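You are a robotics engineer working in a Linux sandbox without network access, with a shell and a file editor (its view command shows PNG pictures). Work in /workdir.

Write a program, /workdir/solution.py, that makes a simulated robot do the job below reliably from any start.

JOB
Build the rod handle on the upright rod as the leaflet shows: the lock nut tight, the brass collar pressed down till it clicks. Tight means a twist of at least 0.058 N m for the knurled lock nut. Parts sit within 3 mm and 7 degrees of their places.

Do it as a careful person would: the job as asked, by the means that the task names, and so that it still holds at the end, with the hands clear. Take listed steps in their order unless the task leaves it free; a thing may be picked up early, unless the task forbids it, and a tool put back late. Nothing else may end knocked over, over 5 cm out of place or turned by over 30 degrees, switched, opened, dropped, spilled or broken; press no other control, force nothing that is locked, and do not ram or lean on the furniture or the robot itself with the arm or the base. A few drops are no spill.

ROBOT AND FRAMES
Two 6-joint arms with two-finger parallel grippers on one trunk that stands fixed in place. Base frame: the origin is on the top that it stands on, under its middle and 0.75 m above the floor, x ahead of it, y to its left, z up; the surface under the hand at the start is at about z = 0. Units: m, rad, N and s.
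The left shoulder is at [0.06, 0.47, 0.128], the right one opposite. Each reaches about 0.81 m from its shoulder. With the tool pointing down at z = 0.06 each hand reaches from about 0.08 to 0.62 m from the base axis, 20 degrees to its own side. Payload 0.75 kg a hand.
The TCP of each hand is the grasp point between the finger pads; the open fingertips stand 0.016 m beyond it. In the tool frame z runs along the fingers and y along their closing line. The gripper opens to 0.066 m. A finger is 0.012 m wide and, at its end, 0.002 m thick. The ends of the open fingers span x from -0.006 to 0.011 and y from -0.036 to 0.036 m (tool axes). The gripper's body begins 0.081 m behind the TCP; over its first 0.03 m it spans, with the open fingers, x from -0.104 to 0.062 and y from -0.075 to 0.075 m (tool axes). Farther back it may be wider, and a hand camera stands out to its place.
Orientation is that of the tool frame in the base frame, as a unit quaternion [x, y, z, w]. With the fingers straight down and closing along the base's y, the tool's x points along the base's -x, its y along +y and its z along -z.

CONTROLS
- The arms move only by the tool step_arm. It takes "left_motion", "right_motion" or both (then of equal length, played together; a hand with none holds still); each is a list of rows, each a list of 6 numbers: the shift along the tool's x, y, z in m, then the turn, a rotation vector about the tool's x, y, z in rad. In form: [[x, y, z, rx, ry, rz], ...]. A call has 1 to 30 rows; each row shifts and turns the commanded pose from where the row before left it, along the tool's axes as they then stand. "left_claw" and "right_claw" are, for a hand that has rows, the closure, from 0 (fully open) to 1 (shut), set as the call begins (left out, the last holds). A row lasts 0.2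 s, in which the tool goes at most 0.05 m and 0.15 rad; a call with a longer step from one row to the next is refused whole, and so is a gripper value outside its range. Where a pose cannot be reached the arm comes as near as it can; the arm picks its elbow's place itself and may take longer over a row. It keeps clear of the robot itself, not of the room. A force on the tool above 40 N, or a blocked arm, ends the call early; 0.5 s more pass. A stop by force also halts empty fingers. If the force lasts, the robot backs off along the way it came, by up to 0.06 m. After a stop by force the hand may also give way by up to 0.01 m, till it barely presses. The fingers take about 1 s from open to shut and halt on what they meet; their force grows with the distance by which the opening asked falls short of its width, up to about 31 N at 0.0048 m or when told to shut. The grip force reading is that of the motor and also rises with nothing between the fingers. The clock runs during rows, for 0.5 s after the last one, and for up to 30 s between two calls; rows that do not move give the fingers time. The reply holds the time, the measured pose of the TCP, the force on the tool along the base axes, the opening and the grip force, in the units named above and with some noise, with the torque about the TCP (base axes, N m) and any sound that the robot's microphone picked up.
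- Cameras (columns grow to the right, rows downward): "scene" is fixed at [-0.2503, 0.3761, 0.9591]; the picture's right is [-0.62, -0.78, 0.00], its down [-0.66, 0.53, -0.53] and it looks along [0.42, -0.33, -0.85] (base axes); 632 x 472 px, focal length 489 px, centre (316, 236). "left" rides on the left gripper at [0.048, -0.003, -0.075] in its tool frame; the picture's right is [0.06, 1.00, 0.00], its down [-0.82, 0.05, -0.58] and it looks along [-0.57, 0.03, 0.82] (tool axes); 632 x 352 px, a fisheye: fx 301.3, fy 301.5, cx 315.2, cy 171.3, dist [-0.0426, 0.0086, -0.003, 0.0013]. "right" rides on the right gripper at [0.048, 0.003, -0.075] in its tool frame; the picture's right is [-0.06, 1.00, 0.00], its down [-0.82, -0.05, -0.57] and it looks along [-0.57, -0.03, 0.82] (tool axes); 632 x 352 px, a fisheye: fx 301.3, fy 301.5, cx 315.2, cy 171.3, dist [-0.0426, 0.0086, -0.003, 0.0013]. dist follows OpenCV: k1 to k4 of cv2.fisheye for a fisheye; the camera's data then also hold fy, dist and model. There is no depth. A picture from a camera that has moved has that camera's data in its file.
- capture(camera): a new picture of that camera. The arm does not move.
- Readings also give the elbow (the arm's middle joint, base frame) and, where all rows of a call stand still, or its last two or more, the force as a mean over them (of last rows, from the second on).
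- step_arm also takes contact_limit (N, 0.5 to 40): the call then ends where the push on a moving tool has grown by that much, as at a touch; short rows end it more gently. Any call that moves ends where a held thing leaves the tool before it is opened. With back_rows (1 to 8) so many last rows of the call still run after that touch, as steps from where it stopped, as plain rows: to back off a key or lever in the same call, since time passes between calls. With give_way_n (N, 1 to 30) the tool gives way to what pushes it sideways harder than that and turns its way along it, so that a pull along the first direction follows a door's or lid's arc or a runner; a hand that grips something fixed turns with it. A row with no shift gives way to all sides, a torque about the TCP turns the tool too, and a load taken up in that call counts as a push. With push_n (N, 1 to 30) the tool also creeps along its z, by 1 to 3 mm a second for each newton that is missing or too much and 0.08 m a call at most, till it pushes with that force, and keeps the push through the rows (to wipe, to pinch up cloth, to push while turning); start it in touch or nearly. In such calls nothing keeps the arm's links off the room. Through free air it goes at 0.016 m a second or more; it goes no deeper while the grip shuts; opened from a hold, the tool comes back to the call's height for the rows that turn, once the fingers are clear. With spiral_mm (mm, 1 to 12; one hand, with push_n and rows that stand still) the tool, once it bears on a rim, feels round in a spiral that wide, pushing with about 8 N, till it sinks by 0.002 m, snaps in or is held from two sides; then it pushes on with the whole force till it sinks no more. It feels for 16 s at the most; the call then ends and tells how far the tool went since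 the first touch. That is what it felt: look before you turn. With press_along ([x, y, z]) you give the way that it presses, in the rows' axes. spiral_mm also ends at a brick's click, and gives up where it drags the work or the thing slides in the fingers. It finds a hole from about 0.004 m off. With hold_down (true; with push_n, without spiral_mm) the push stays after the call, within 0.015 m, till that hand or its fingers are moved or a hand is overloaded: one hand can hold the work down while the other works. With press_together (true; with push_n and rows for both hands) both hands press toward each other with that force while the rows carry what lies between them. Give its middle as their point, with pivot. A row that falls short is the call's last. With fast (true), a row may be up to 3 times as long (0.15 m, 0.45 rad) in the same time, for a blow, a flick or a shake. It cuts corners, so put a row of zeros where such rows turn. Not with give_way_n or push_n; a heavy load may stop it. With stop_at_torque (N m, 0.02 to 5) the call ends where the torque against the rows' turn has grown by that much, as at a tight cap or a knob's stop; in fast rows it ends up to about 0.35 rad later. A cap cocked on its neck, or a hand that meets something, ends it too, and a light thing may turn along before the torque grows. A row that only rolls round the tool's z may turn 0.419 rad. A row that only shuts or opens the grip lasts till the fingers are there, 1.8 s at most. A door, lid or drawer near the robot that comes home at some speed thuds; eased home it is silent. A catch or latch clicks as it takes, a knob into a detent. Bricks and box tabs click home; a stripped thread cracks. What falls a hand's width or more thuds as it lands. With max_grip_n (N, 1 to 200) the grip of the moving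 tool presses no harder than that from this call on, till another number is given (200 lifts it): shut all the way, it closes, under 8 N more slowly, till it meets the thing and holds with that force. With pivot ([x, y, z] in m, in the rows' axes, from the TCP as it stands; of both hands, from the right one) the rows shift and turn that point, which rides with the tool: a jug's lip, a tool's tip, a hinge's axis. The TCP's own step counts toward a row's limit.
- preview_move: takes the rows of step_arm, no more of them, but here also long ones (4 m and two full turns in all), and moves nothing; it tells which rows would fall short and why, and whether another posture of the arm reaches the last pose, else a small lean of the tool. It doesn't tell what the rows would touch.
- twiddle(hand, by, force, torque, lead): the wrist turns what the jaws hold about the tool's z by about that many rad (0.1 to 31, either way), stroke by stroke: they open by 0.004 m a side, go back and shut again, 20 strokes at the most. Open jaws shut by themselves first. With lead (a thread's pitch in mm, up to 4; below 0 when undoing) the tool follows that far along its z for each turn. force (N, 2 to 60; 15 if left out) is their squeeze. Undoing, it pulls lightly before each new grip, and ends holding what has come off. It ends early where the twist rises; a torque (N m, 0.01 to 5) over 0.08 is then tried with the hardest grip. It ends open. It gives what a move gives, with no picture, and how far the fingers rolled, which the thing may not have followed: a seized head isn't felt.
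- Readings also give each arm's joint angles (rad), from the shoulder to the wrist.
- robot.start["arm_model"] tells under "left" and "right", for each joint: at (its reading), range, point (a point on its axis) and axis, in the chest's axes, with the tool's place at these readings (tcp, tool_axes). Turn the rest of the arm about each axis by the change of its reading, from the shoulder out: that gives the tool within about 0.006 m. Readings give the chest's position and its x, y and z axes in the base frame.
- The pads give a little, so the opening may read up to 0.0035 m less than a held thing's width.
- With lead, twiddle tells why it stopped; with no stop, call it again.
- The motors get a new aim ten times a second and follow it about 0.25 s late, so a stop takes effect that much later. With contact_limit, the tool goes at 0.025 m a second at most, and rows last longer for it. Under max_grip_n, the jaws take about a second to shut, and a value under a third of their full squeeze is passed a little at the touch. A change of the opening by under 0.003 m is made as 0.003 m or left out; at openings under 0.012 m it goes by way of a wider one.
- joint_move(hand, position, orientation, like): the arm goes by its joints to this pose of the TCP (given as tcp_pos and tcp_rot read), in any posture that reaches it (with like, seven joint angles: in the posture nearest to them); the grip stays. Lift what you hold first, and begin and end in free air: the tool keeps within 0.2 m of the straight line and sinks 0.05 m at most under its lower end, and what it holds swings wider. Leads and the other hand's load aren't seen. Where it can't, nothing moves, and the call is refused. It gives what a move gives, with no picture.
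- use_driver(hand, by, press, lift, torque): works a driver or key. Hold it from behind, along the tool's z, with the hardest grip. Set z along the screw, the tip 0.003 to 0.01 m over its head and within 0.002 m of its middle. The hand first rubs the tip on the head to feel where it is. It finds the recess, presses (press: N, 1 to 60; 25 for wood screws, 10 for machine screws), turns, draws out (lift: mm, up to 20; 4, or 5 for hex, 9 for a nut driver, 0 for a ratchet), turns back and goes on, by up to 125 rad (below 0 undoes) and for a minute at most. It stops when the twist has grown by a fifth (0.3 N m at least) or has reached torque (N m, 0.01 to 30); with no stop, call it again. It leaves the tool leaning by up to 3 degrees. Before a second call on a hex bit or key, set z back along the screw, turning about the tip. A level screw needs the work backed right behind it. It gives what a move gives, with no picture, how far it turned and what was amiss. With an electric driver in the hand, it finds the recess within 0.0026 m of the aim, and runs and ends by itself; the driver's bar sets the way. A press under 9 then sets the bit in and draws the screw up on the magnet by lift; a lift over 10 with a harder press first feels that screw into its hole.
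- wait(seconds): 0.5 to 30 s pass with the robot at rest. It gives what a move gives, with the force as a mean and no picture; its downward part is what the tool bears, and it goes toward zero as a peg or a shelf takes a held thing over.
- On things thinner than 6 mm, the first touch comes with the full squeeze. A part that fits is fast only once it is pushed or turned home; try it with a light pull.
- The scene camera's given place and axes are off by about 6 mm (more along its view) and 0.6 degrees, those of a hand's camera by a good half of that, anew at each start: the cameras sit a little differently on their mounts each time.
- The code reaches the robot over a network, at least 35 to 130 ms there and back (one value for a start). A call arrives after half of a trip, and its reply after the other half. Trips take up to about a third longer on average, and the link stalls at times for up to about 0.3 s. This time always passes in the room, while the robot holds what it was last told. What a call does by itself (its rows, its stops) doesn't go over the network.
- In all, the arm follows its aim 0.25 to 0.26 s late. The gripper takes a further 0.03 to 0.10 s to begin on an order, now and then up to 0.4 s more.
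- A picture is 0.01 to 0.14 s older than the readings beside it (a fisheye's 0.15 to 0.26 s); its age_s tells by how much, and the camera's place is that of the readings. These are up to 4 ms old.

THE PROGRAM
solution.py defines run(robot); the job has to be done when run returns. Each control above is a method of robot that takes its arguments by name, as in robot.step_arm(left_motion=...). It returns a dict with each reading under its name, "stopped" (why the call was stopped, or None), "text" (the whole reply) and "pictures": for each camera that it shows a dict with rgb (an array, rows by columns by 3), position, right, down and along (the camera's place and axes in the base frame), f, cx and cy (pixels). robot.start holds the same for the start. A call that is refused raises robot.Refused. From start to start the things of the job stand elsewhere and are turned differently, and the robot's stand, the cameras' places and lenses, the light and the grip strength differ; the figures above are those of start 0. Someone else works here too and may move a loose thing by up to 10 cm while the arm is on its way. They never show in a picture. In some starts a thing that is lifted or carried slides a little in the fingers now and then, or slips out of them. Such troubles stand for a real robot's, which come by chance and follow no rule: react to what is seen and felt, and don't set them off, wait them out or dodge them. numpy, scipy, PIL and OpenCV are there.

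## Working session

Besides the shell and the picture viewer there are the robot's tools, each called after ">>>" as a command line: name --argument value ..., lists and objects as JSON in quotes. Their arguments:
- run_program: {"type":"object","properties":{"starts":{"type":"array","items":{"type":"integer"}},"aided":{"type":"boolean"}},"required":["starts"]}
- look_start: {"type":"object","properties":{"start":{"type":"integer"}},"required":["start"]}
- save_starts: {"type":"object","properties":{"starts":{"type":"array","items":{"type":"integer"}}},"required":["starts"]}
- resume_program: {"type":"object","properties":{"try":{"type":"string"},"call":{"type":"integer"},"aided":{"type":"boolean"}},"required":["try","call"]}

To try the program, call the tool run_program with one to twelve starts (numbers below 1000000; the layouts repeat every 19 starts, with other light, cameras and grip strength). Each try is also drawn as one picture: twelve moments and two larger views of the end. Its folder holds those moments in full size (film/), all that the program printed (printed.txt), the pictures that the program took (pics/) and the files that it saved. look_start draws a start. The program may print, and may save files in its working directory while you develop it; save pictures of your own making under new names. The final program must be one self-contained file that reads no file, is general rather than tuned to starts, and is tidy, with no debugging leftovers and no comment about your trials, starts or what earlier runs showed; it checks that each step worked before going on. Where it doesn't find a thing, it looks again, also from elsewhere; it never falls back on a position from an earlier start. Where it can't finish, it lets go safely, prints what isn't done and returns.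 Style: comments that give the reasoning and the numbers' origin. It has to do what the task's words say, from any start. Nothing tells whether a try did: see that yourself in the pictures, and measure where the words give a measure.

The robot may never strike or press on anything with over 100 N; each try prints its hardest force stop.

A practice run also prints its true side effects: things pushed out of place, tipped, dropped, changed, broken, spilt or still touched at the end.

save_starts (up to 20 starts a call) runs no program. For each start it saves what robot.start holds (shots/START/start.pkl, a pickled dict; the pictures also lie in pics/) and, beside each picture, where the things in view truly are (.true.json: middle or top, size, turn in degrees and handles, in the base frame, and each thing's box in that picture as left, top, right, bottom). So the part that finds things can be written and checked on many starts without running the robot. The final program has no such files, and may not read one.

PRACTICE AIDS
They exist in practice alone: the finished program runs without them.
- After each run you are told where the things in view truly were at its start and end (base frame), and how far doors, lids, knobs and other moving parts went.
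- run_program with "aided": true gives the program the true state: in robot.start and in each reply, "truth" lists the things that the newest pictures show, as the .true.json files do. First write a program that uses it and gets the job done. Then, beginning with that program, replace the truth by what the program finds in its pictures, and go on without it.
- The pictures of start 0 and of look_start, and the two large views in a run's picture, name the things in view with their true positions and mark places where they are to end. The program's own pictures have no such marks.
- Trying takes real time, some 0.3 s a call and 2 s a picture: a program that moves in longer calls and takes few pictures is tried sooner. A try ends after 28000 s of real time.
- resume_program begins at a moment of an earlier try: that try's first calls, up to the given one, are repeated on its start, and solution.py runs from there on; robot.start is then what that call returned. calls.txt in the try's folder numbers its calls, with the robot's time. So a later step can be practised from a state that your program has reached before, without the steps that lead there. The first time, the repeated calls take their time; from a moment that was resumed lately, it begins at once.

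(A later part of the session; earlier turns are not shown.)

```bash
cd /workdir && wc -l src/*.py && cat src/10_base.py src/40_arm.py
```

```text
  176 src/10_base.py
  276 src/20_view.py
  241 src/30_find.py
  296 src/40_arm.py
  180 src/50_room.py
  544 src/60_job.py
 1713 total
"""Builds the fishing-rod handle on the upright rod, as the leaflet shows.

The arms read their own pose too coarsely for a 9 mm rod, so each hand's camera is first
located against the work board, the stand and the rod, and a model of the arm's errors is fitted
to that. Each part is then found, looked at closely, taken with a leaning hand (so that the rod
passes in front of the gripper), measured in the fingers, threaded, led down and checked.

All places are in the bench frame: its origin is on the table under the rod, z is up and y runs
along the board. Units are m, rad, N and s. A pose is a pair (position, rotation matrix).
"""
from contextlib import suppress
from dataclasses import dataclass
from itertools import product, takewhile

import cv2
import numpy as np
from scipy import ndimage
from scipy.optimize import least_squares
from scipy.sparse.csgraph import dijkstra
from scipy.spatial.transform import Rotation

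# ---------------------------------------------------------------------------------------------
# The kit. Sizes are measured in calibrated hand-camera pictures.
# ---------------------------------------------------------------------------------------------

# The leaflet's steps 2 to 13.
ORDER = ['rubber', 'pale', 'pale', 'dark', 'pale', 'dark', 'seat', 'hood', 'nut',
         'dark', 'pale', 'cone', 'collar']


class Shape:
    """A turned body: its outline as (height, radius) from the foot up, and its bore, in mm."""

    def __init__(self, name, outline_mm, bore_mm):
        self.name = name
        self.profile = np.array(outline_mm, float) / 1000
        self.bore = bore_mm / 1000
        self.height = self.profile[-1, 0]
        self.radius = self.profile[:, 1].max()
        self.profile[:, 0] -= self.height / 2  # heights count from the middle
        self.reversible = np.allclose(self.profile[:, 1], self.profile[::-1, 1])


SHAPES = {
    'rubber': Shape('rubber butt ring', [(0, 15.7), (12, 15.7)], 5.0),
    'pale': Shape('pale cork ring', [(0, 15), (12.7, 15)], 5.0),
    'dark': Shape('dark cork ring', [(0, 15), (12.7, 15)], 5.0),
    'seat': Shape('reel seat', [(0, 13.5), (15, 13.5), (15, 11.8), (38, 11.8), (38, 9.4),
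                                (66, 9.4)], 5.0),
    'hood': Shape('sliding hood', [(0, 13.5), (14, 13.5)], 10.0),
    'nut': Shape('knurled lock nut', [(0, 13.7), (11, 13.7)], 10.0),
    'cone': Shape('cork nose cone', [(0, 15), (8, 15), (20, 9.8)], 5.0),
    'collar': Shape('brass collar', [(0, 9), (9, 8)], 4.8),
    'peg': Shape('small peg of the board', [(0, 4), (5, 4)], 0),
    'stud': Shape('large peg of the board', [(0, 8.5), (5, 8.5)], 0),
}

BOARD = (0.120, 0.290, 0.010)    # half sizes along x and y, and the height of the top
STAND = (0.0541, 0.0691, 0.026)  # the same for the red plate, inside its 1 mm bevel
FLANGE_TOP = 0.036               # where the first part comes to rest
ROD_TOP, ROD_RADIUS = 0.239, 0.0045
TAPER, TIP_RADIUS = 0.0045, 0.0024

UP = np.array([0.0, 0.0, 1.0])


class Trouble(Exception):
    """A step did not work; it may be tried again."""


# ---------------------------------------------------------------------------------------------
# Geometry
# ---------------------------------------------------------------------------------------------

def norm(v):
    return np.linalg.norm(v, axis=-1)


def unit(v):
    v = np.asarray(v, float)
    return v / (norm(v)[..., None] + 1e-12)


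def angle_between(a, b):
    return np.arccos(np.clip(unit(a) @ unit(b), -1, 1))


def rotation(vector):
    return Rotation.from_rotvec(vector).as_matrix()


def rotation_vector(matrix):
    return Rotation.from_matrix(matrix).as_rotvec()


def about(axis, angle):
    """Rotation matrices about the coordinate axis 0, 1 or 2."""
    i, j = (axis + 1) % 3, (axis + 2) % 3
    m = np.zeros(np.shape(angle) + (3, 3))
    m[..., axis, axis] = 1
    m[..., i, i] = m[..., j, j] = np.cos(angle)
    m[..., j, i], m[..., i, j] = np.sin(angle), -np.sin(angle)
    return m


def frame_on(axis):
    """A rotation whose z is the given axis and whose y is level."""
    return about(2, np.arctan2(axis[1], axis[0])) @ about(1, np.arctan2(norm(axis[:2]), axis[2]))


def circle(centre, radius, axis=UP):
    return centre + radius * about(2, np.arange(24) * np.pi / 12)[..., 0] @ frame_on(axis).T


def swing(a, b):
    """The shortest rotation that takes direction a to b."""
    return rotation(unit(np.cross(a, b)) * angle_between(a, b))


def leaning(heading, lean):
    """A hand that points toward the heading, `lean` off straight down, its camera on top."""
    return about(2, heading) @ about(1, -lean) @ about(0, np.pi)


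def compose(a, b):
    return a[0] + a[1] @ b[0], a[1] @ b[1]


def inverse(a):
    return -a[1].T @ a[0], a[1].T


def nudged(pose, step):
    """The pose shifted by step[:3] and turned about its own origin by step[3:]."""
    return pose[0] + step[:3], rotation(step[3:]) @ pose[1]


def over(points, plate, more=0.0):
    return (abs(points[..., 0]) < plate[0] + more) & (abs(points[..., 1]) < plate[1] + more)


def ground_height(points):
    """The height of the table, board or stand under the points."""
    return np.maximum(over(points, BOARD) * BOARD[2], over(points, STAND) * STAND[2])


@dataclass(eq=False)
class Part:
    """A part's middle and axis (foot to top), and how well a picture bore that out (0 to 1)."""
    kind: str
    centre: np.ndarray
    axis: np.ndarray
    score: float = 0.0

    @property
    def shape(self):
        return SHAPES[self.kind]

    @property
    def foot(self):
        return self.centre - self.axis * self.shape.height / 2

    def moved(self, pose):
        return Part(self.kind, pose[0] + pose[1] @ self.centre, pose[1] @ self.axis, self.score)

    def rims(self):
        """Points round each corner of the outline."""
        return np.vstack([circle(self.centre + self.axis * h, r, self.axis)
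                          for h, r in self.shape.profile])


# The wooden pegs that stand on the board.
PEGS = [Part(kind, np.array([x, y, 12.5]) / 1000, UP) for kind, x, row in (
    ('peg', -85, (130, 260)), ('peg', -20, (-205, 130, 195, 260)),
    ('peg', 45, (-205, -135, 130, 195, 260)),
    ('stud', -85, (-135,)), ('stud', -20, (-135,))) for y in row]

# ---------------------------------------------------------------------------------------------
# The arms
# ---------------------------------------------------------------------------------------------

# Link lengths from robot.start['arm_model'].
SHOULDER = np.array([0.06, 0.47, 0.128])
UPPER_ARM, FOREARM, WRIST_TO_TCP = np.array([0.0595, 0.0, 0.30]), 0.30, 0.20
# The joints' ranges less a margin. The elbow stays bent, since a stretched arm reads its friction
# as a large force, and the wrist bends to one side only, which keeps it off its singularity.
JOINT_LOW = np.array([-2.6, -1.6, 0.55, -2.93, 0.2, -2.93])
JOINT_HIGH = np.array([2.6, 1.15, 3.02, 2.93, 2.12, 2.93])
FULL_OPENING = 0.066
# The cameras' nominal mounts (task text): position and rotation vector in the tool frame.
MOUNTS = {'left': ([0.048, -0.0029, -0.0746], [-0.4902, -0.4610, 1.4598]),
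          'right': ([0.048, 0.0029, -0.0746], [-0.4688, -0.4979, 1.5747])}
CAMERA_DIP = np.radians(35)  # how far it looks in toward the fingers
# Friction: half of the way that a joint's command goes on reversing before the joint follows.
PLAY = np.array([3.5, 15.0, 10.0, 4.0, 4.5, 3.0]) / 1000
STIFFNESS = np.array([600, 220, 400, 75, 85, 17])  # N m for a rad that a joint lags its command
LEVERS = np.array([0.45, 0.45, 0.4, 0.2, 0.2, 0.1])  # about how far the hand goes for a rad
# Expected size of what the calibration finds: the joints' zeros, their sag per metre of
# overhang, the base's place, and the camera's place and turn on its mount.
ERROR_SPREAD = np.repeat([0.04, 0.02, 0.015, 0.002, 0.004, 0.006], [6, 6, 2, 1, 3, 3])


class Arm:
    """One arm: its kinematics, its calibration and its moves. Poses are those of the fingers."""

    def __init__(self, robot, name, base):
        self.robot, self.name, self.base = robot, name, base
        self.side = 1 if name == 'left' else -1
        self.shoulder = SHOULDER * [1, self.side, 1]
        self.mount = (np.array(MOUNTS[name][0]), rotation(MOUNTS[name][1]))
        self.camera_on_hand = self.mount
        self.errors = np.zeros(len(ERROR_SPREAD))
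        self.sightings = []  # (joints, camera position, camera axes, weight)
        self.touch_up = (np.zeros(3), np.eye(3))  # what the last picture adds to the model
        self.slack = np.zeros(6)  # where each joint's command stands within its play
        self.strain = np.zeros(6)  # how far beyond that it lags, since this was last cleared
        self.held = None  # the part in the fingers, in the hand's frame
        self.heard = ''
        self.aim = self.lead = np.zeros(6)  # the joints' commands, and those less the readings
        self.read(robot.start)
        self._begin_anew()

    # Kinematics -------------------------------------------------------------------------------

    def chain(self, q):
        """TCP, tool axes, elbow and wrist in the base frame, for one or many postures."""
        q, mirror = np.moveaxis(q, -1, 0), -self.side
        axes = about(2, mirror * q[0]) @ about(1, q[1])
        elbow = self.shoulder + axes @ UPPER_ARM
        axes = axes @ about(1, q[2])
        wrist = elbow + axes[..., 2] * FOREARM
        axes = axes @ about(2, mirror * q[3]) @ about(1, q[4]) @ about(2, mirror * q[5])
        return wrist + axes[..., 2] * WRIST_TO_TCP, axes, elbow, wrist

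    def jacobian(self, q):
        """The TCP's shift and turn (rows) for a rad of each joint (columns)."""
        tcp, axes = self.chain(q + np.eye(7, 6) * 1e-6)[:2]
        return np.c_[tcp[:6] - tcp[6], rotation_vector(axes[:6] @ axes[6].T)].T / 1e-6

    def unchain(self, tcp, axes):
        """The inverse of chain; out of reach, the elbow comes out stretched."""
        mirror, upper = -self.side, norm(UPPER_ARM)
        crook = np.arctan2(UPPER_ARM[0], UPPER_ARM[2])
        w = tcp - axes[:, 2] * WRIST_TO_TCP - self.shoulder
        bend = np.arccos(np.clip((w @ w - upper ** 2 - FOREARM ** 2) / (2 * upper * FOREARM), -1, 1))
        heading = np.arctan2(w[1], w[0])
        pitch = (np.arctan2(norm(w[:2]), w[2])
                 - np.arctan2(FOREARM * np.sin(bend), upper + FOREARM * np.cos(bend)))
        m = (about(2, heading) @ about(1, pitch + bend)).T @ axes
        return np.array([mirror * heading, pitch - crook, bend + crook,
                         mirror * np.arctan2(m[1, 2], m[0, 2]), np.arccos(np.clip(m[2, 2], -1, 1)),
                         mirror * np.arctan2(m[2, 1], -m[2, 0])])

    @staticmethod
    def _misreading(q, errors):
        """How far the joints truly are from their readings: a zero error and a sag."""
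        forearm = q[..., 1] + q[..., 2]
        s, c = np.sin(forearm), np.cos(forearm)
        s3, c3, s4, c4 = np.sin(q[..., 3]), np.cos(q[..., 3]), np.sin(q[..., 4]), np.cos(q[..., 4])
        elbow = FOREARM * s + WRIST_TO_TCP / 3 * (s * c4 + c * s4 * c3)
        overhang = np.stack([0 * s, 0.45 * np.sin(q[..., 1] + 0.2) + elbow, elbow,
                             -WRIST_TO_TCP * s * s4 * s3, WRIST_TO_TCP * (c * s4 + s * c4 * c3),
                             0 * s], -1)
        return errors[:6] + errors[6:12] * overhang

    def camera_model(self, q, errors):
        tcp, axes = self.chain(q + self._misreading(q, errors))[:2]
        position, turn = nudged(self.mount, errors[15:])
        return ((tcp + axes @ position) @ self.base[1].T + self.base[0] + errors[12:15],
                self.base[1] @ axes @ turn)

    def hand(self, q=None):
        """The hand's true pose now, or at the given joint readings."""
        position, axes = compose(self.camera_model(self.joints if q is None else q, self.errors),
                                 inverse(self.camera_on_hand))
        return position @ self.touch_up[1].T + self.touch_up[0], self.touch_up[1] @ axes

    def solve(self, pose):
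        """The joint readings at which the hand truly has this pose, or None."""
        base = compose(self.touch_up, (self.base[0] + self.errors[12:15], self.base[1]))
        camera = compose(inverse(base), compose(pose, self.camera_on_hand))
        q = true = self.unchain(*compose(camera, inverse(nudged(self.mount, self.errors[15:]))))
        for _ in range(2):
            q = true - self._misreading(q, self.errors)
        return q if np.all(q > JOINT_LOW) and np.all(q < JOINT_HIGH) else None

    def line(self, start, end, step):
        """Postures along the straight way between two poses, or None."""
        turn = rotation_vector(end[1] @ start[1].T)
        count = int(max(norm(end[0] - start[0]) / step, norm(turn) / 0.08)) + 1
        way = [self.solve(nudged(start, np.r_[end[0] - start[0], turn] * t))
               for t in np.arange(1, count + 1) / count]
        if any(q is None for q in way) or np.any(abs(np.diff(way, axis=0)) > 1):
            return None
        return np.array(way)

    # Seeing -----------------------------------------------------------------------------------

    def look(self, bare_from):
        """Takes a picture, locates it on the bench and improves the arm's model with it."""
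        picture = self.snap()
        if not self.sightings:
            first = self.robot.start['pictures'][self.name]
            self.camera_on_hand = locate_on_hand([View(p, self.mount) for p in (picture, first)],
                                                 self.opening)
        doubt = max(0.015 / (1 + len(self.sightings)), 0.0015)
        view = View(picture, self.camera_model(self.joints, self.errors))
        hand = compose(view.pose, inverse(self.camera_on_hand))
        for corners in (FINGER_BLADE, FINGER_KNUCKLE):
            for side in (-1, 1):
                finger = finger_points(corners, self.opening, side) @ hand[1].T + hand[0]
                view.free[view.silhouette(finger, 3)] = 0
        rows, columns = np.indices(view.free.shape)
        view.free[np.hypot(columns - view.middle[0], rows - view.middle[1]) > 305] = 0  # lens rim
        unblocked = view.free.copy()
        if self.held:
            view.free[view.silhouette(self.held.moved(hand).rims(), 6)] = 0
        information, view.matches = locate_camera(view, doubt, bare_from)
        view.free = unblocked
        if view.matches > 40:
            # The model itself is good to about 0.5 mm and 1.5 mrad.
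            spread = (np.linalg.inv(information + np.eye(6))
                      + np.diag(np.repeat([0.0005, 0.0015], 3) ** 2))
            weight = np.linalg.cholesky(np.linalg.inv(spread)).T
            self.sightings.append((self.joints, *view.pose, weight))
            self._calibrate()
        self.touch_up = compose(view.pose, inverse(self.camera_model(self.joints, self.errors)))
        return view

    def snap(self):
        self.read(self.robot.wait(seconds=0.5))  # pictures are up to 0.26 s old
        return self.robot.capture(camera=self.name)['pictures'][self.name]

    def _calibrate(self):
        q, positions, axes, weights = (np.array(column) for column in zip(*self.sightings))

        def residuals(errors):
            position, turn = self.camera_model(q, errors)
            miss = np.c_[position - positions, rotation_vector(turn @ axes.transpose(0, 2, 1))]
            return np.r_[(weights @ miss[..., None]).ravel(), errors / ERROR_SPREAD]

        self.errors = least_squares(residuals, self.errors, x_scale=ERROR_SPREAD, loss='soft_l1',
                                    f_scale=2, max_nfev=25).x

    # Moving -----------------------------------------------------------------------------------

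    def read(self, reply):
        """Takes the readings in. The joint angles are rounded to 0.1 degrees, so they are
        refined with the TCP's position (good to 0.05 mm) and its turn (1.2 mrad)."""
        q = np.delete(reply[self.name + '_joint angles'], 2)  # the third is a placeholder
        tcp, axes = self.chain(q)[:2]
        turn = Rotation.from_quat(reply[self.name + '_tcp_rot']).as_matrix() @ axes.T
        weight = 0.0006 / np.repeat([0.00005, 0.0012], 3)
        slope = self.jacobian(q) * weight[:, None]
        miss = np.r_[reply[self.name + '_tcp_pos'] - tcp, rotation_vector(turn)] * weight
        self.joints = q + np.linalg.solve(slope.T @ slope + np.eye(6), slope.T @ miss)
        # Given time, the joints creep on through their play.
        self.slack = np.clip(self.slack + self.aim - self.joints - self.lead, -PLAY, PLAY)
        self.lead = self.aim - self.joints
        self.opening = reply[self.name + '_opening']
        self.reply = reply
        self.heard += ' '.join(line for line in reply['text'].splitlines() if 'heard' in line)

    def send(self, aims, **options):
        """Commands these joint aims, one a row, or more rows where one would be too long."""
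        rows = []
        for aim in aims:
            count = 0
            while True:
                count += 1
                tcp, axes = self.chain(np.linspace(self.aim, aim, count + 1))[:2]
                back = axes[:-1].transpose(0, 2, 1)
                shifts = (back @ np.diff(tcp, axis=0)[..., None])[..., 0]
                turns = rotation_vector(back @ axes[1:])
                if norm(shifts).max() < 0.045 and norm(turns).max() < 0.145:
                    break
            rows += np.c_[shifts, turns].tolist()
            self.aim = aim
        for i in range(0, len(rows), 30):
            stopped = self._step(rows[i:i + 30], **options)
            if stopped:
                raise Trouble(stopped)

    def _step(self, rows, **options):
        """Plays the rows. Returns why they ended early, if they did; the command then goes on
        from where the arm stands."""
        try:
            self.read(self.robot.step_arm(**{self.name + '_motion': rows}, **options))
            short = 'out of reach' in self.reply['text']
            stopped = self.reply['stopped'] or ('a move fell short' if short else None)
        except self.robot.Refused as refusal:
            stopped = f'a move was refused: {refusal}'
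        if stopped:
            self._begin_anew()
        return stopped

    def _begin_anew(self):
        self.aim, self.lead, self.slack = self.joints, np.zeros(6), np.zeros(6)

    def follow(self, way, **options):
        """Goes through the postures, taking up each joint's play where it reverses."""
        aims, aim, last, slack = [], self.aim, self.joints, self.slack
        for q in way:
            wanted = np.where(abs(q - last) > 3e-4, np.sign(q - last) * PLAY, slack)
            aim = aim + (q - last) + (wanted - slack)
            aims.append(aim)
            last, slack = q, wanted
        self.send(aims, **options)
        behind = slack + last - self.joints
        self.slack = np.clip(behind, -PLAY, PLAY)
        self.strain += behind - self.slack

    def glide(self, pose, step=0.015, **options):
        """Goes straight to the pose, `step` a row."""
        way = self.line(self.hand(), pose, step)
        if way is None:
            raise Trouble('a straight move is out of reach')
        self.follow(way, **options)

    def shift(self, by, step=0.015, **options):
        position, axes = self.hand()
        self.glide((position + by, axes), step, **options)

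    def carried(self):
        """The held part as it stands in the room."""
        return self.held.moved(self.hand())

    def settle(self, pose, point, within, tries=8):
        """Brings a point of the hand to where the pose has it, `within` (x, y, z). The last
        millimetres are left to the joints with little friction, at the cost of a slight turn.
        If the hand bears on something, it eases off. Returns the distance that is left."""
        goal = pose[0] + pose[1] @ point

        def miss(q):
            position, axes = self.hand(q)
            return np.r_[(position + axes @ point - goal) / within,
                         rotation_vector(axes @ pose[1].T) / 0.02]

        self.strain[:] = 0
        for _ in range(tries):
            now = miss(self.joints)
            if abs(now[:3]).max() < 1 and abs(now[3:]).max() < 2:
                break
            slope = np.array([miss(self.joints + e) - now for e in np.eye(6) * 1e-5]).T / 1e-5
            step = -np.linalg.solve(slope.T @ slope + np.diag((PLAY / 1.2e-4) ** 2), slope.T @ now)
            step[abs(step) < PLAY / 8] = 0
            self.follow([self.joints + step * min(0.8, 0.005 / norm(now[:3] * within))])
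            if norm(self.jacobian(self.joints)[:3] @ self.strain) > 0.0035:  # about 8 N
                self.send([self.aim - self.strain])
                break
        return norm(miss(self.joints)[:3] * within)

    def roll(self, by, step, **options):
        """Turns the wrist about the tool's z, `step` a row. Returns why it stopped, if it did."""
        count = int(np.ceil(abs(by) / step - 1e-9)) or 1
        self.aim = self.aim - np.eye(6)[5] * self.side * by
        return self._step([[0, 0, 0, 0, 0, by / count]] * count, **options)

    def leaning_on(self, point, force):
        """How far the command has to lie beyond the joints for a point (in the room) of the
        blocked hand to press with this force."""
        shift, turn = self.base[1] @ self.jacobian(self.joints).reshape(2, 3, 6)
        bend = (force @ shift + np.cross(point - self.hand()[0], force) @ turn) / STIFFNESS
        return bend + np.clip(2 * bend, -PLAY, PLAY)

    def claw(self, opening):
        return {self.name + '_claw': float(np.clip(1 - opening / FULL_OPENING, 0, 1))}

    def grip(self, opening, **options):
        """Sets the fingers and waits for them: about 1 s, and up to 0.5 s till they begin."""
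        self.send([self.aim] * 5, **self.claw(opening), **options)
```

```bash
cd /workdir && cat src/60_job.py | head -520
```

```text
# ---------------------------------------------------------------------------------------------
# The job
# ---------------------------------------------------------------------------------------------

PARKED = np.array([0.0, -0.5, 1.75, 0.0, 1.88, 0.0])  # high, ahead of the arm's own shoulder
LOOKOUT = np.array([1.0, -0.3, 1.5, 0.0, 1.2, 0.0])   # as high, facing the middle of the table
OPEN_VIEW = np.radians(8)  # the fingers leave most free this far above the camera's axis
TIGHT = 0.058              # N m, from the task
ROOM_TO_GRIP = 0.014       # how much wider than a part the fingers open
# What the left camera looks at (x, y) to cover its half of the bench, and the hand's heading.
SURVEY = ((0.03, 0.07, -3.1), (0.03, 0.19, -3.2), (0.03, 0.31, -3.3), (0.15, 0.19, -2.2),
          (0.13, 0.05, -2.0), (0.02, 0.17, -2.0), (-0.11, 0.22, -2.2), (-0.10, 0.08, -2.2))
WIDE_SURVEY = ((0.28, 0.05, -1.5), (0.28, 0.25, -1.5), (0.2, 0.42, -2.0), (0.05, 0.42, -2.6),
               (-0.15, 0.3, -2.9), (-0.15, 0.15, -2.9), (0.0, 0.05, -1.6), (0.06, 0.0, -2.6))


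def final_feet():
    """The height of each part's foot in the finished handle. The hood rests on the seat's
    shoulder and the nut on the hood; all else is stacked end to end."""
    feet, top = [], FLANGE_TOP
    for kind in ORDER:
        on_seat = {'hood': 0.038, 'nut': SHAPES['hood'].height}.get(kind)
        feet.append(feet[-1] + on_seat if on_seat else top)
        top = max(top, feet[-1] + SHAPES[kind].height)
    return feet


@dataclass
class Grasp:
    worth: float
    arm: Arm
    pose: tuple
    rise: np.ndarray  # the way up from it that keeps the part between the fingers
    width: float


class Job:
    def __init__(self, robot):
        self.robot = robot
        nowhere = (np.zeros(3), np.eye(3))
        self.arms = [Arm(robot, name, nowhere) for name in ('left', 'right')]
        self.room = Room(nowhere)
        self.out = set()  # the arms that are not parked
        self.tried = []  # the poses of the grasps tried on the part that is now under way
        self.taken_from = None  # the hand's pose as it took that part

    # Getting about ----------------------------------------------------------------------------

    def go(self, arm, posture, opening=None):
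        """Travels with one arm, the other one out of the way."""
        if posture is None:
            raise Trouble('a pose is out of reach')
        for other in self.out - {arm}:
            self.room.travel(other, PARKED)
        self.out = {arm}
        self.room.travel(arm, posture, **({} if opening is None else arm.claw(opening)))

    def viewpoint(self, arm, target, distance, heading, slant):
        """A free posture from which the camera sees the target, near to the view asked."""
        for farther in (0, 0.05, 0.1):
            for turn in (0, 0.3, -0.3, 0.6, -0.6, 1.0, -1.0, 1.5, -1.5):
                for more in (0, 0.25, -0.25):
                    ray = leaning(heading + turn, slant + more)[:, 2] * (distance + farther)
                    axes = leaning(heading + turn, slant + more + CAMERA_DIP - OPEN_VIEW)
                    q = arm.solve((target - ray - axes @ arm.camera_on_hand[0], axes))
                    if (q is not None and q[4] > 0.6 and abs(q[3]) < 2.2  # a steady wrist
                            and self.room.clearance(arm, q[None], FULL_OPENING)[0] > 0.03):
                        return q
        return None

    def look_at(self, arm, target, distance, heading, slant=0.2):
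        q = self.viewpoint(arm, np.array(target, float), distance, heading, slant)
        if q is None:
            return []
        self.go(arm, q, FULL_OPENING)
        return [arm.look(self.room.top)]

    # Finding things ---------------------------------------------------------------------------

    def begin(self):
        """Raises the arms out of the scene camera's view and finds the bench in its picture, or
        else in that of a hand's camera."""
        for arm in self.arms:
            arm.follow([arm.joints - [0, 0.3, 0.1, 0, 0, 0], PARKED], **arm.claw(FULL_OPENING))
        bench = find_bench(self.robot.capture(camera='scene')['pictures']['scene'])
        for arm in self.arms:
            if bench is None:
                arm.follow([LOOKOUT])
                bench = find_bench(arm.snap())
                arm.follow([PARKED])
        if bench is None:
            raise Trouble('the rod stand is not to be seen')
        self.room.base = self.arms[0].base = self.arms[1].base = inverse(bench)

    def look_round(self):
        """Finds the leaflet and the parts. The same pictures calibrate both arms."""
        views = self.survey(SURVEY)
        self.room.base = (np.mean([arm.base[0] + arm.errors[12:15] for arm in self.arms], axis=0),
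                          self.room.base[1])
        self.room.leaflet = find_leaflet(views) or self.room.leaflet
        self.take_stock(views)

    def survey(self, stations):
        views = []
        for arm in self.arms:
            views += self.look_at(arm, (0, 0, 0), 0.42, -arm.side * 1.9, 0.3)
            for x, y, heading in stations:
                views += self.look_at(arm, (x, arm.side * y, 0), 0.29, arm.side * heading)
        return views

    def take_stock(self, views, middle=(0.08, 0), half_sizes=(0.31, 0.52)):
        """Brings the list of loose parts up to date with the views. Returns those seen."""
        for view in views:
            mark_things(view, self.room)
        gone = [part for part in self.room.loose if sum(
            view.thing[view.silhouette(part.rims())].sum() for view in views) < -100]
        found = find_parts(views, sorted(set(ORDER)), middle, half_sizes)
        self.room.loose = found + [part for part in self.room.loose if part not in gone and all(
            norm(part.centre - other.centre) > 0.016 for other in found)]
        return found

    def single_out(self, kind):
        """A loose part of this kind, just seen from close by. One that has been moved is sought
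        round its last place, then all over the bench, and then beyond it."""
        surveys = [SURVEY, WIDE_SURVEY]
        for _ in range(8):
            known = [part for part in self.room.loose if part.kind == kind]
            if not known:
                if not surveys:
                    break
                self.take_stock(self.survey(surveys.pop(0)))
                continue
            grasp, part = max(((self.plan(part), part) for part in known),
                              key=lambda pair: pair[0].worth if pair[0] else -np.inf)
            arm = grasp.arm if grasp else self.arms[int(part.centre[1] < 0)]
            for distance, half_size in ((0.16 + part.shape.height / 2, 0.05), (0.3, 0.14)):
                views = [view for heading in (-1.7, -3.2) for view in
                         self.look_at(arm, part.centre, distance, arm.side * heading, 0.4)]
                found = self.take_stock(views, part.centre, (half_size, half_size))
                for seen in found:
                    if seen.kind == kind and norm(seen.centre - part.centre) < 0.025:
                        return seen
            if part in self.room.loose:
                self.room.loose.remove(part)
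        raise Trouble(f'no {SHAPES[kind].name} is to be seen')

    # Taking a part ----------------------------------------------------------------------------

    def plan(self, part):
        """The best grasp of a part, or None. The fingers close across its axis, and the hand
        leans at least 45 degrees from that axis, so that the rod will pass before the camera."""
        # The seat is taken by its barrel or its thread, a ring as low as can be.
        levels = (0.021, 0.045) if part.kind == 'seat' else (0.002, 0.0035, 0.005)
        ends = (1, -1) if part.shape.reversible else (1,)
        options = []
        for end, (lean, past), (rank, level), heading, arm in product(
                ends, ((45, 0.002), (60, 0.004), (75, 0.006), (90, 0.007), (100, 0.007)),
                enumerate(levels), np.radians(np.arange(0, 360, 15)), self.arms):
            frame = frame_on(end * part.axis) @ about(2, heading)
            axes = frame @ leaning(0, np.radians(lean))
            level -= part.shape.height / 2
            pose = (part.centre + frame @ [past, 0, level] - axes @ FINGER_TIP_LOW, axes)
            q = arm.solve(pose) if axes[2, 2] < -0.6 else None
            if q is not None:
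                # Best is a level closing line, a posture far from the joints' limits and near
                # those in which the arm was calibrated, and a grasp unlike any that has failed.
                worth = (-1.5 * rank - (lean - 45) / 20 - 4 * abs(axes[2, 1])
                         - 15 * max(0.2 - np.minimum(q - JOINT_LOW, JOINT_HIGH - q).min(), 0)
                         - 0.7 * abs(q[2:] - [1.7, 0.4, 1.2, 1.6]).sum()
                         - 3 * sum(norm(pose[0] - place) < 0.02 and axes[:, 2] @ turn[:, 2] > 0.95
                                   for place, turn in self.tried))
                options.append(Grasp(worth, arm, pose, unit(UP - axes[2, 1] * axes[:, 1]),
                                     2 * np.interp(level, *part.shape.profile.T)))
        best = None
        for grasp in sorted(options, key=lambda grasp: -grasp.worth):
            if best and grasp.worth < best.worth:
                break
            arm, (position, axes) = grasp.arm, grasp.pose
            way = arm.line((position + grasp.rise * 0.06, axes), grasp.pose, 0.016)
            if way is None:
                continue
            fingers = finger_balls(*(grasp.width + np.linspace(0, ROOM_TO_GRIP, 3)))
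            ground, others = self.room.gaps(arm, way, fingers, spare=part)
            # Enough is 1.7 mm under the fingertips, 5 mm beside them and 12 mm round the hand.
            gap = min(ground.min() / 0.0017, others.min() / 0.005,
                      self.room.body_gap(arm, way).min() / 0.012, 1)
            # A command leads the hand by up to 1 cm, so 25 mm of leeway are safe.
            grasp.worth -= 10 * (1 - gap) + 300 * max(0.025 - leeway(arm, way).min(), 0)
            if gap > 0.25 and (best is None or grasp.worth > best.worth):
                best = grasp
        return best

    def take(self, part):
        """Picks the part up, looking at it twice more on the way. Returns the arm."""
        grasp = self.plan(part)
        if grasp is None:
            raise Trouble(f'the {part.shape.name} lies where the fingers cannot get at it')
        arm, (position, axes) = grasp.arm, grasp.pose
        self.tried.append(grasp.pose)
        self.go(arm, arm.solve((position + grasp.rise * 0.045, axes)), grasp.width + ROOM_TO_GRIP)
        seen, tip = part, np.array(FINGER_TIP_LOW)
        for above, within in ((0.018, (0.0015, 0.0015, 0.003)), (0, (0.0012, 0.0012, 0.0008))):
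            seen = fit_part(seen, [arm.look(self.room.top)], (8, 5, 3, 2),
                            (0.002, 0.002, 0.0003, 0.003))
            if seen.score < 0.25:
                raise Trouble(f'the {part.shape.name} is no longer where it was')
            pose = (position + seen.centre - part.centre + grasp.rise * above, axes)
            arm.glide((pose[0] + grasp.rise * 0.001, axes), 0.006)
            if arm.settle(pose, tip, np.array(within)) > 0.005:
                raise Trouble(f'the fingers did not get round the {part.shape.name}')
        arm.grip(0)
        if abs(arm.opening - grasp.width + 0.0015) > 0.0035:  # the pads give up to 3.5 mm
            raise Trouble(f'the fingers did not close on the {part.shape.name}')
        self.room.loose = [other for other in self.room.loose if other is not part]
        self.taken_from = arm.hand()
        held = seen.moved(inverse(arm.hand()))
        # The flat pads centre the part and set its axis square to their closing line.
        arm.held = Part(part.kind, held.centre * [1, 0, 1], unit(held.axis * [1, 0, 1]))
        if part.shape.reversible and held.axis[0] < 0:
            arm.held.axis *= -1
        if norm(part.centre[:2]) < 0.01:  # it is on the rod
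            arm.shift(UP * (ROD_TOP + 0.03 - part.foot[2]), 0.01)
        else:
            lift(arm, grasp.rise * 0.045)
        self.measure(arm)
        return arm

    def measure(self, arm):
        """Looks how the part sits in the fingers now, for it may have slid. Returns how far its
        foot has moved."""
        if arm.opening < 0.012:
            raise Trouble(f'the {arm.held.shape.name} has slipped out')
        view = arm.look(self.room.top)
        known = arm.carried()
        best = fit_part(known, [view], (12, 8, 5, 3, 2, 2), (0.003, 0.003, 0.001, 0.005))
        turned = fit_part(best, [view], (4, 3, 2, 2))
        # Seen nearly along the axis, a rim is easily taken for the other one, 1.3 mm beside it.
        if (norm(turned.axis - best.axis) * best.shape.height > 0.0016
                and turned.score > best.score + 0.04):
            best = turned
        if best.score < 0.5:  # a good fit scores 0.6 to 0.9
            closing = arm.hand()[1][:, 1]
            for turn, shift in product((0, -0.3, 0.3, -0.6, 0.6), (0, -0.005, 0.005)):
                guess = Part(known.kind, known.centre + np.cross(closing, known.axis) * shift,
                             rotation(closing * turn) @ known.axis)
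                other = fit_part(guess, [view], (12, 8, 5, 3, 2, 2))
                best = other if other.score > best.score + 0.08 else best
        if best.score < 0.25:
            raise Trouble(f'the {known.shape.name} is not to be seen in the fingers')
        arm.held = best.moved(inverse(arm.hand()))
        return norm(best.foot - known.foot)

    # Threading --------------------------------------------------------------------------------

    @staticmethod
    def upright(arm, heading, foot):
        """The hand's pose in which the held part stands upright with its foot there."""
        lean = np.arctan2(arm.held.axis[0], -arm.held.axis[2])
        axes = leaning(heading, lean)
        axes = swing(axes @ arm.held.axis, UP) @ axes
        return foot - axes @ arm.held.foot, axes

    def rod_heading(self, arm):
        """A heading in which the hand can bring its part over the rod. Along the board the camera
        sees the most of it, and slightly toward the trunk the wrist is well bent."""
        for turn in (0, 0.25, -0.25, 0.5, -0.5, 0.8, -0.8, 1.2, -1.2):
            heading = -arm.side * (1.92 + turn)
            way = arm.line(*(self.upright(arm, heading, UP * (ROD_TOP + z)) for z in (0.04, -0.05)),
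                           0.01)
            if way is not None and self.room.body_gap(arm, way).min() > 0.004:
                return heading
        raise Trouble('the part cannot be brought over the rod as it is held')

    def slip_over(self, arm, heading, mouth, depth):
        """Lowers the held part over an end (a point) by the depth. It goes in short steps, each
        steered anew, since the arm drifts by millimetres on a longer one. Where the part
        catches, it is lifted, measured and tried again slightly to one side."""
        for aside in [0 * UP] * 2 + list(circle(0 * UP, 0.0008)[::6]):
            target = mouth + aside
            arm.glide(self.upright(arm, heading, target + UP * 0.006), 0.008)
            arm.settle(self.upright(arm, heading, target + UP * 0.003), arm.held.foot,
                       np.array([0.0007, 0.0007, 0.002]))
            free, lag = (arm.aim, arm.slack), 0.0
            foot = arm.carried().foot
            # The arm gives about 2 N a mm: 6 mm of lag is a clear but gentle touch.
            while foot[2] > mouth[2] - depth + 0.001 and lag < 0.006:
                step = np.r_[np.clip(0.7 * (target - foot)[:2], -0.0008, 0.0008), -0.0025]
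                arm.glide(self.upright(arm, heading, foot + step))
                wanted, foot = foot + step, arm.carried().foot
                lag = max(lag + foot[2] - wanted[2], 0)
            self.measure(arm)
            part = arm.carried()
            if (part.foot[2] < mouth[2] - depth + 0.003 and norm((part.foot - mouth)[:2]) < 0.003
                    and angle_between(part.axis, UP) < 0.2):
                return
            if lag > 0.003:
                arm.send([free[0]])
                arm.slack = free[1]
            arm.shift(UP * (mouth[2] + 0.008 - arm.carried().rims()[:, 2].min()), 0.004)
            self.measure(arm)
        raise Trouble(f'the {arm.held.shape.name} does not go on')

    def thread(self, arm, foot):
        """Puts the held part on the rod and leads it down to near its place."""
        kind, heading = arm.held.kind, self.rod_heading(arm)
        ahead = about(2, heading)[:, 0]
        # From just before the rod, one picture shows both the part and the rod's tip.
        self.go(arm, arm.solve(self.upright(arm, heading, UP * (ROD_TOP + 0.02) - ahead * 0.038)))
        self.measure(arm)
        for _ in range(3):
            arm.glide(self.upright(arm, heading, UP * (ROD_TOP + 0.01) - ahead * 0.026))
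            if self.measure(arm) < 0.001:
                break
        # The close-fitting collar would only cant in the fingers; let go, it slides on by itself.
        depth = {'seat': 0.025, 'collar': 0.006}.get(kind, 0.014)
        self.slip_over(arm, heading, UP * ROD_TOP, depth)
        if kind in ('hood', 'nut'):
            arm.glide(self.upright(arm, heading, UP * (self.room.top + 0.012)), 0.008)
            self.measure(arm)
            self.slip_over(arm, heading, UP * self.room.top, 0.008)
        elif kind != 'collar':
            way = [arm.solve(self.upright(arm, heading, UP * z))
                   for z in np.arange(foot + 0.004, arm.carried().foot[2], 0.008)[::-1]]
            arm.follow(list(takewhile(
                lambda q: q is not None and self.room.body_gap(arm, q[None])[0] > 0.003, way)))
        return heading

    def let_go(self, arm):
        """Opens the fingers and takes them away: back from round the rod, or else upward."""
        arm.grip(max(arm.opening, 0.03 + ROOM_TO_GRIP), max_grip_n=200)
        arm.held = None
        position, axes = arm.hand()
        if norm(position[:2]) > 0.03:
            if self.room.clearance(arm, arm.joints[None], arm.opening)[0] < 0.015:
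                lift(arm, UP * 0.04)
        elif axes[2, 2] < -0.95:  # the hand stands over the rod
            arm.shift(UP * 0.025, 0.008)
            arm.shift(axes[:, 0] * 0.045, 0.008)
        else:
            arm.shift(UP * 0.01 - unit(np.cross(UP, axes[:, 1])) * 0.045, 0.01)

    def find_on_rod(self, arm, kind, foot):
        """The part as it is seen from the side on the rod, in its place or above it, or None."""
        shape, top, views = SHAPES[kind], self.room.top, []
        # With its wide bore, the hood or the nut may also lie off centre on the seat's end.
        feet = np.r_[np.outer(np.arange(foot, ROD_TOP, 0.003), UP),
                     circle(UP * max(top, foot), 0.7 * (shape.bore - ROD_RADIUS))[::3]]
        middles = feet + UP * shape.height / 2
        self.room.top = max(top, foot + shape.height + 0.005)
        try:
            for heading in (1.92, 1.2):  # a doubtful sight is checked from elsewhere
                views += self.look_at(arm, middles[0], 0.17, -arm.side * heading, 0.9)
                fits = [fit_part(Part(kind, middle, UP), views, (4, 3, 2), (0.002, 0.002, 0.003, 0.01))
                        for middle in middles]
                dbg('on rod', sorted({(round(float(p.score), 2), round((p.foot[2] - foot) * 1e3)) for p in fits})[:-9:-1])
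                best = max(fits, key=lambda part: part.score)
                if best.score > 0.55:
                    break
        finally:
            self.room.top = top
        return best if best.score > 0.42 else None

    def put_on(self, kind, foot):
        """Puts one part in its place on the rod. One that stays too high is put on anew."""
        # Till they are driven home, the nut rests 4.5 mm and the collar 1.5 mm high.
        highest = foot + 0.003 + {'nut': 0.0045, 'collar': 0.0015}.get(kind, 0)
        # One that left the fingers early may have slid down the rod by itself.
        part = self.find_on_rod(self.nearer_first()[0], kind, foot) if self.taken_from else None
        if part is None or part.foot[2] > highest:
            arm = self.take(part or self.single_out(kind))
            self.thread(arm, foot)
            self.let_go(arm)
            part = self.find_on_rod(arm, kind, foot)
            if part is None or part.foot[2] > highest:
                raise Trouble(f'the {SHAPES[kind].name} is not in its place')
        self.room.top = max(self.room.top, foot + SHAPES[kind].height)
        self.tried, self.taken_from = [], None

    # The nut and the collar -------------------------------------------------------------------

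    def nearer_first(self):
        return sorted(self.arms, key=lambda arm: norm(arm.base[0] + arm.base[1] @ arm.shoulder))

    def tighten(self, foot):
        """Screws the nut down. The seat would spin along, so the other hand holds it."""
        turner, holder = self.nearer_first()
        # The fingers point straight down, their tips 4 mm above the hood. Their pads lie mostly
        # to the camera's side of the wrist's axis, so the nut is taken a little to that side.
        pinch, tips = np.array([0.001, 0, 0.016]), UP * (foot + 0.004)
        axes = leaning(turner.side * np.radians(70), 0)  # the hand's long back faces away
        above = tips - axes @ pinch + UP * 0.025
        self.go(turner, turner.solve((above + axes[:, 0] * 0.045, axes)), 0.05)
        turner.look(self.room.top)
        turner.glide((above, axes), 0.008)
        turner.glide((above - UP * 0.023, axes), 0.008)
        rolled_at_first = turner.joints[5]
        self.hold_seat(holder, foot - 0.03)
        for stroke in range(14):
            turner.roll(turner.side * (turner.joints[5] - 0.9) - 1.5, 0.4)
            turner.look(self.room.top)
            axes = swing(turner.hand()[1][:, 2], -UP) @ turner.hand()[1]
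            if turner.settle((tips - axes @ pinch, axes), pinch, np.array([7, 7, 12]) / 1e4) > 0.004:
                raise Trouble('the fingers did not get round the nut')
            # Seven strokes seat the nut; if more are needed, the light grip is slipping.
            tight = self.turn_nut(turner, 10 + 3 * max(stroke - 7, 0))
            turner.grip(0.04)
            if tight:
                break
        turner.roll(turner.side * (turner.joints[5] - rolled_at_first), 0.4)
        self.withdraw()
        nut = self.find_on_rod(turner, 'nut', foot)
        if not tight or nut is None or nut.foot[2] > foot + 0.0025:
            raise Trouble('the nut is not tight')

    def hold_seat(self, arm, height):
        axes = leaning(-arm.side * 1.92, np.radians(80))  # nearly level, under the other hand
        pose = (UP * height - axes @ [0.003, 0, 0.006], axes)
        posture = arm.solve((pose[0] - axes[:, 2] * 0.05, axes))
        if posture is None:
            raise Trouble('the seat is out of reach')
        self.out.add(arm)
        self.room.travel(arm, posture, **arm.claw(0.05))
        arm.look(self.room.top)
        arm.glide(pose, 0.008)
        arm.look(self.room.top)
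        arm.settle(pose, UP * 0.006, np.array([0.0006, 0.0015, 0.0015]))
        arm.grip(0)
        if not 0.018 < arm.opening < 0.026:
            raise Trouble('the fingers did not close on the seat')
        arm.shift(-UP * 0.002)  # a slight push steadies the stand

    @staticmethod
    def turn_nut(arm, squeeze):
        """One stroke of the wrist. Tells whether the nut is tight. A 10 N grip slips at about
        0.15 N m, which is well over the twist asked and keeps the thread from harm."""
        arm.grip(0, max_grip_n=squeeze)
        if not 0.023 < arm.opening < 0.03:
            raise Trouble('the fingers did not close on the nut')
        stopped = arm.roll(3.0, 0.2, stop_at_torque=0.07)
        dbg('stroke', arm.joints[5], stopped, arm.opening, arm.reply[arm.name + '_ft_torque'])
        if not stopped:
            return False
        twists = []
        for _ in range(4):
            arm.roll(0.04, 0.04)
            twists.append(arm.reply[arm.name + '_ft_torque'][2])
        dbg('twists', twists)
        return np.mean(twists) > TIGHT + 0.04  # the wrist's own friction reads as 0.04 at most

    def press_collar(self, foot):
        """Presses the collar down till it clicks, with a fingertip on each side of the rod."""
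        arm = self.nearer_first()[0]
        collar = self.find_on_rod(arm, 'collar', foot)
        if collar is None:
            raise Trouble('the collar is not to be seen on the rod')
        tip, top = np.array(FINGER_TIP_LOW), UP * (collar.foot[2] + collar.shape.height)
        axes = leaning(-arm.side * 1.92, np.radians(45))
        self.go(arm, arm.solve((top + UP * 0.035 - axes @ tip, axes)), 2 * ROD_RADIUS + 0.0015)
        for above in (0.012, 0.003):
            arm.look(self.room.top)
            pose = (top + UP * above - axes @ tip, axes)
            arm.glide((pose[0] + UP * 0.002, axes), 0.004)
            if arm.settle(pose, tip, np.array([0.0007, 0.0012, 0.002])) > 0.004:
                raise Trouble('the fingertips did not get beside the rod')
        # Lowering the soft arm's command would also drag the rod sideways and tip the stand, so
        # each joint is given just its share of an upright force. Push fits take 24 N at most.
        rest, arm.heard = arm.aim - arm.slack, ''
        for force in range(4, 32, 3):
            arm.send([rest + arm.leaning_on(top, -UP * force)] * 2)
            miss = compose(arm.hand(), (tip, axes))[0] - top
            dbg('press', force, miss * 1e3, arm.reply[arm.name + '_ft_force'], arm.opening, arm.heard)
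            if 'snap' in arm.heard or miss[2] < -0.005 or norm(miss[:2]) > 0.004:
                break
        arm.send([rest])
        arm.slack = np.zeros(6)
        self.let_go(arm)
        if 'snap' not in arm.heard:
            raise Trouble('the collar did not click')

    # Troubles ---------------------------------------------------------------------------------

    def withdraw(self):
        """Ends whatever the hands are about. A part that is not on the rod yet is put back."""
        for arm in self.nearer_first()[::-1]:
            if arm.held:
                arm.grip(0)  # the fingers shut if the part has slipped out
                foot = arm.carried().foot
                if arm.opening > 0.012 and (norm(foot[:2]) > 0.008 or foot[2] > ROD_TOP - TAPER):
                    self.put_back(arm)
            if arm in self.out:
                self.let_go(arm)

    def put_back(self, arm):
        position, axes = self.taken_from
        part = arm.held.moved(self.taken_from)
        sunk = (ground_height(part.rims()) - part.rims()[:, 2]).max()  # if it has slid
        position = position + UP * (0.001 + max(sunk, 0))
        self.go(arm, arm.solve((position + UP * 0.04, axes)))
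        arm.glide((position, axes), 0.006)
        self.room.loose.append(part)

    def persist(self, step, *arguments):
        """Does a step, withdrawing and beginning it again after each trouble."""
        for tries_left in range(5, -1, -1):
            try:
                return step(*arguments)
            except Trouble as trouble:
                dbg('TROUBLE', traceback.format_exc())
                if not tries_left:
                    raise
                print(f'Trying again: {trouble}')
                with suppress(Trouble):
                    self.withdraw()

    def park(self):
        with suppress(Trouble):
            self.withdraw()
        for arm in self.out:
```

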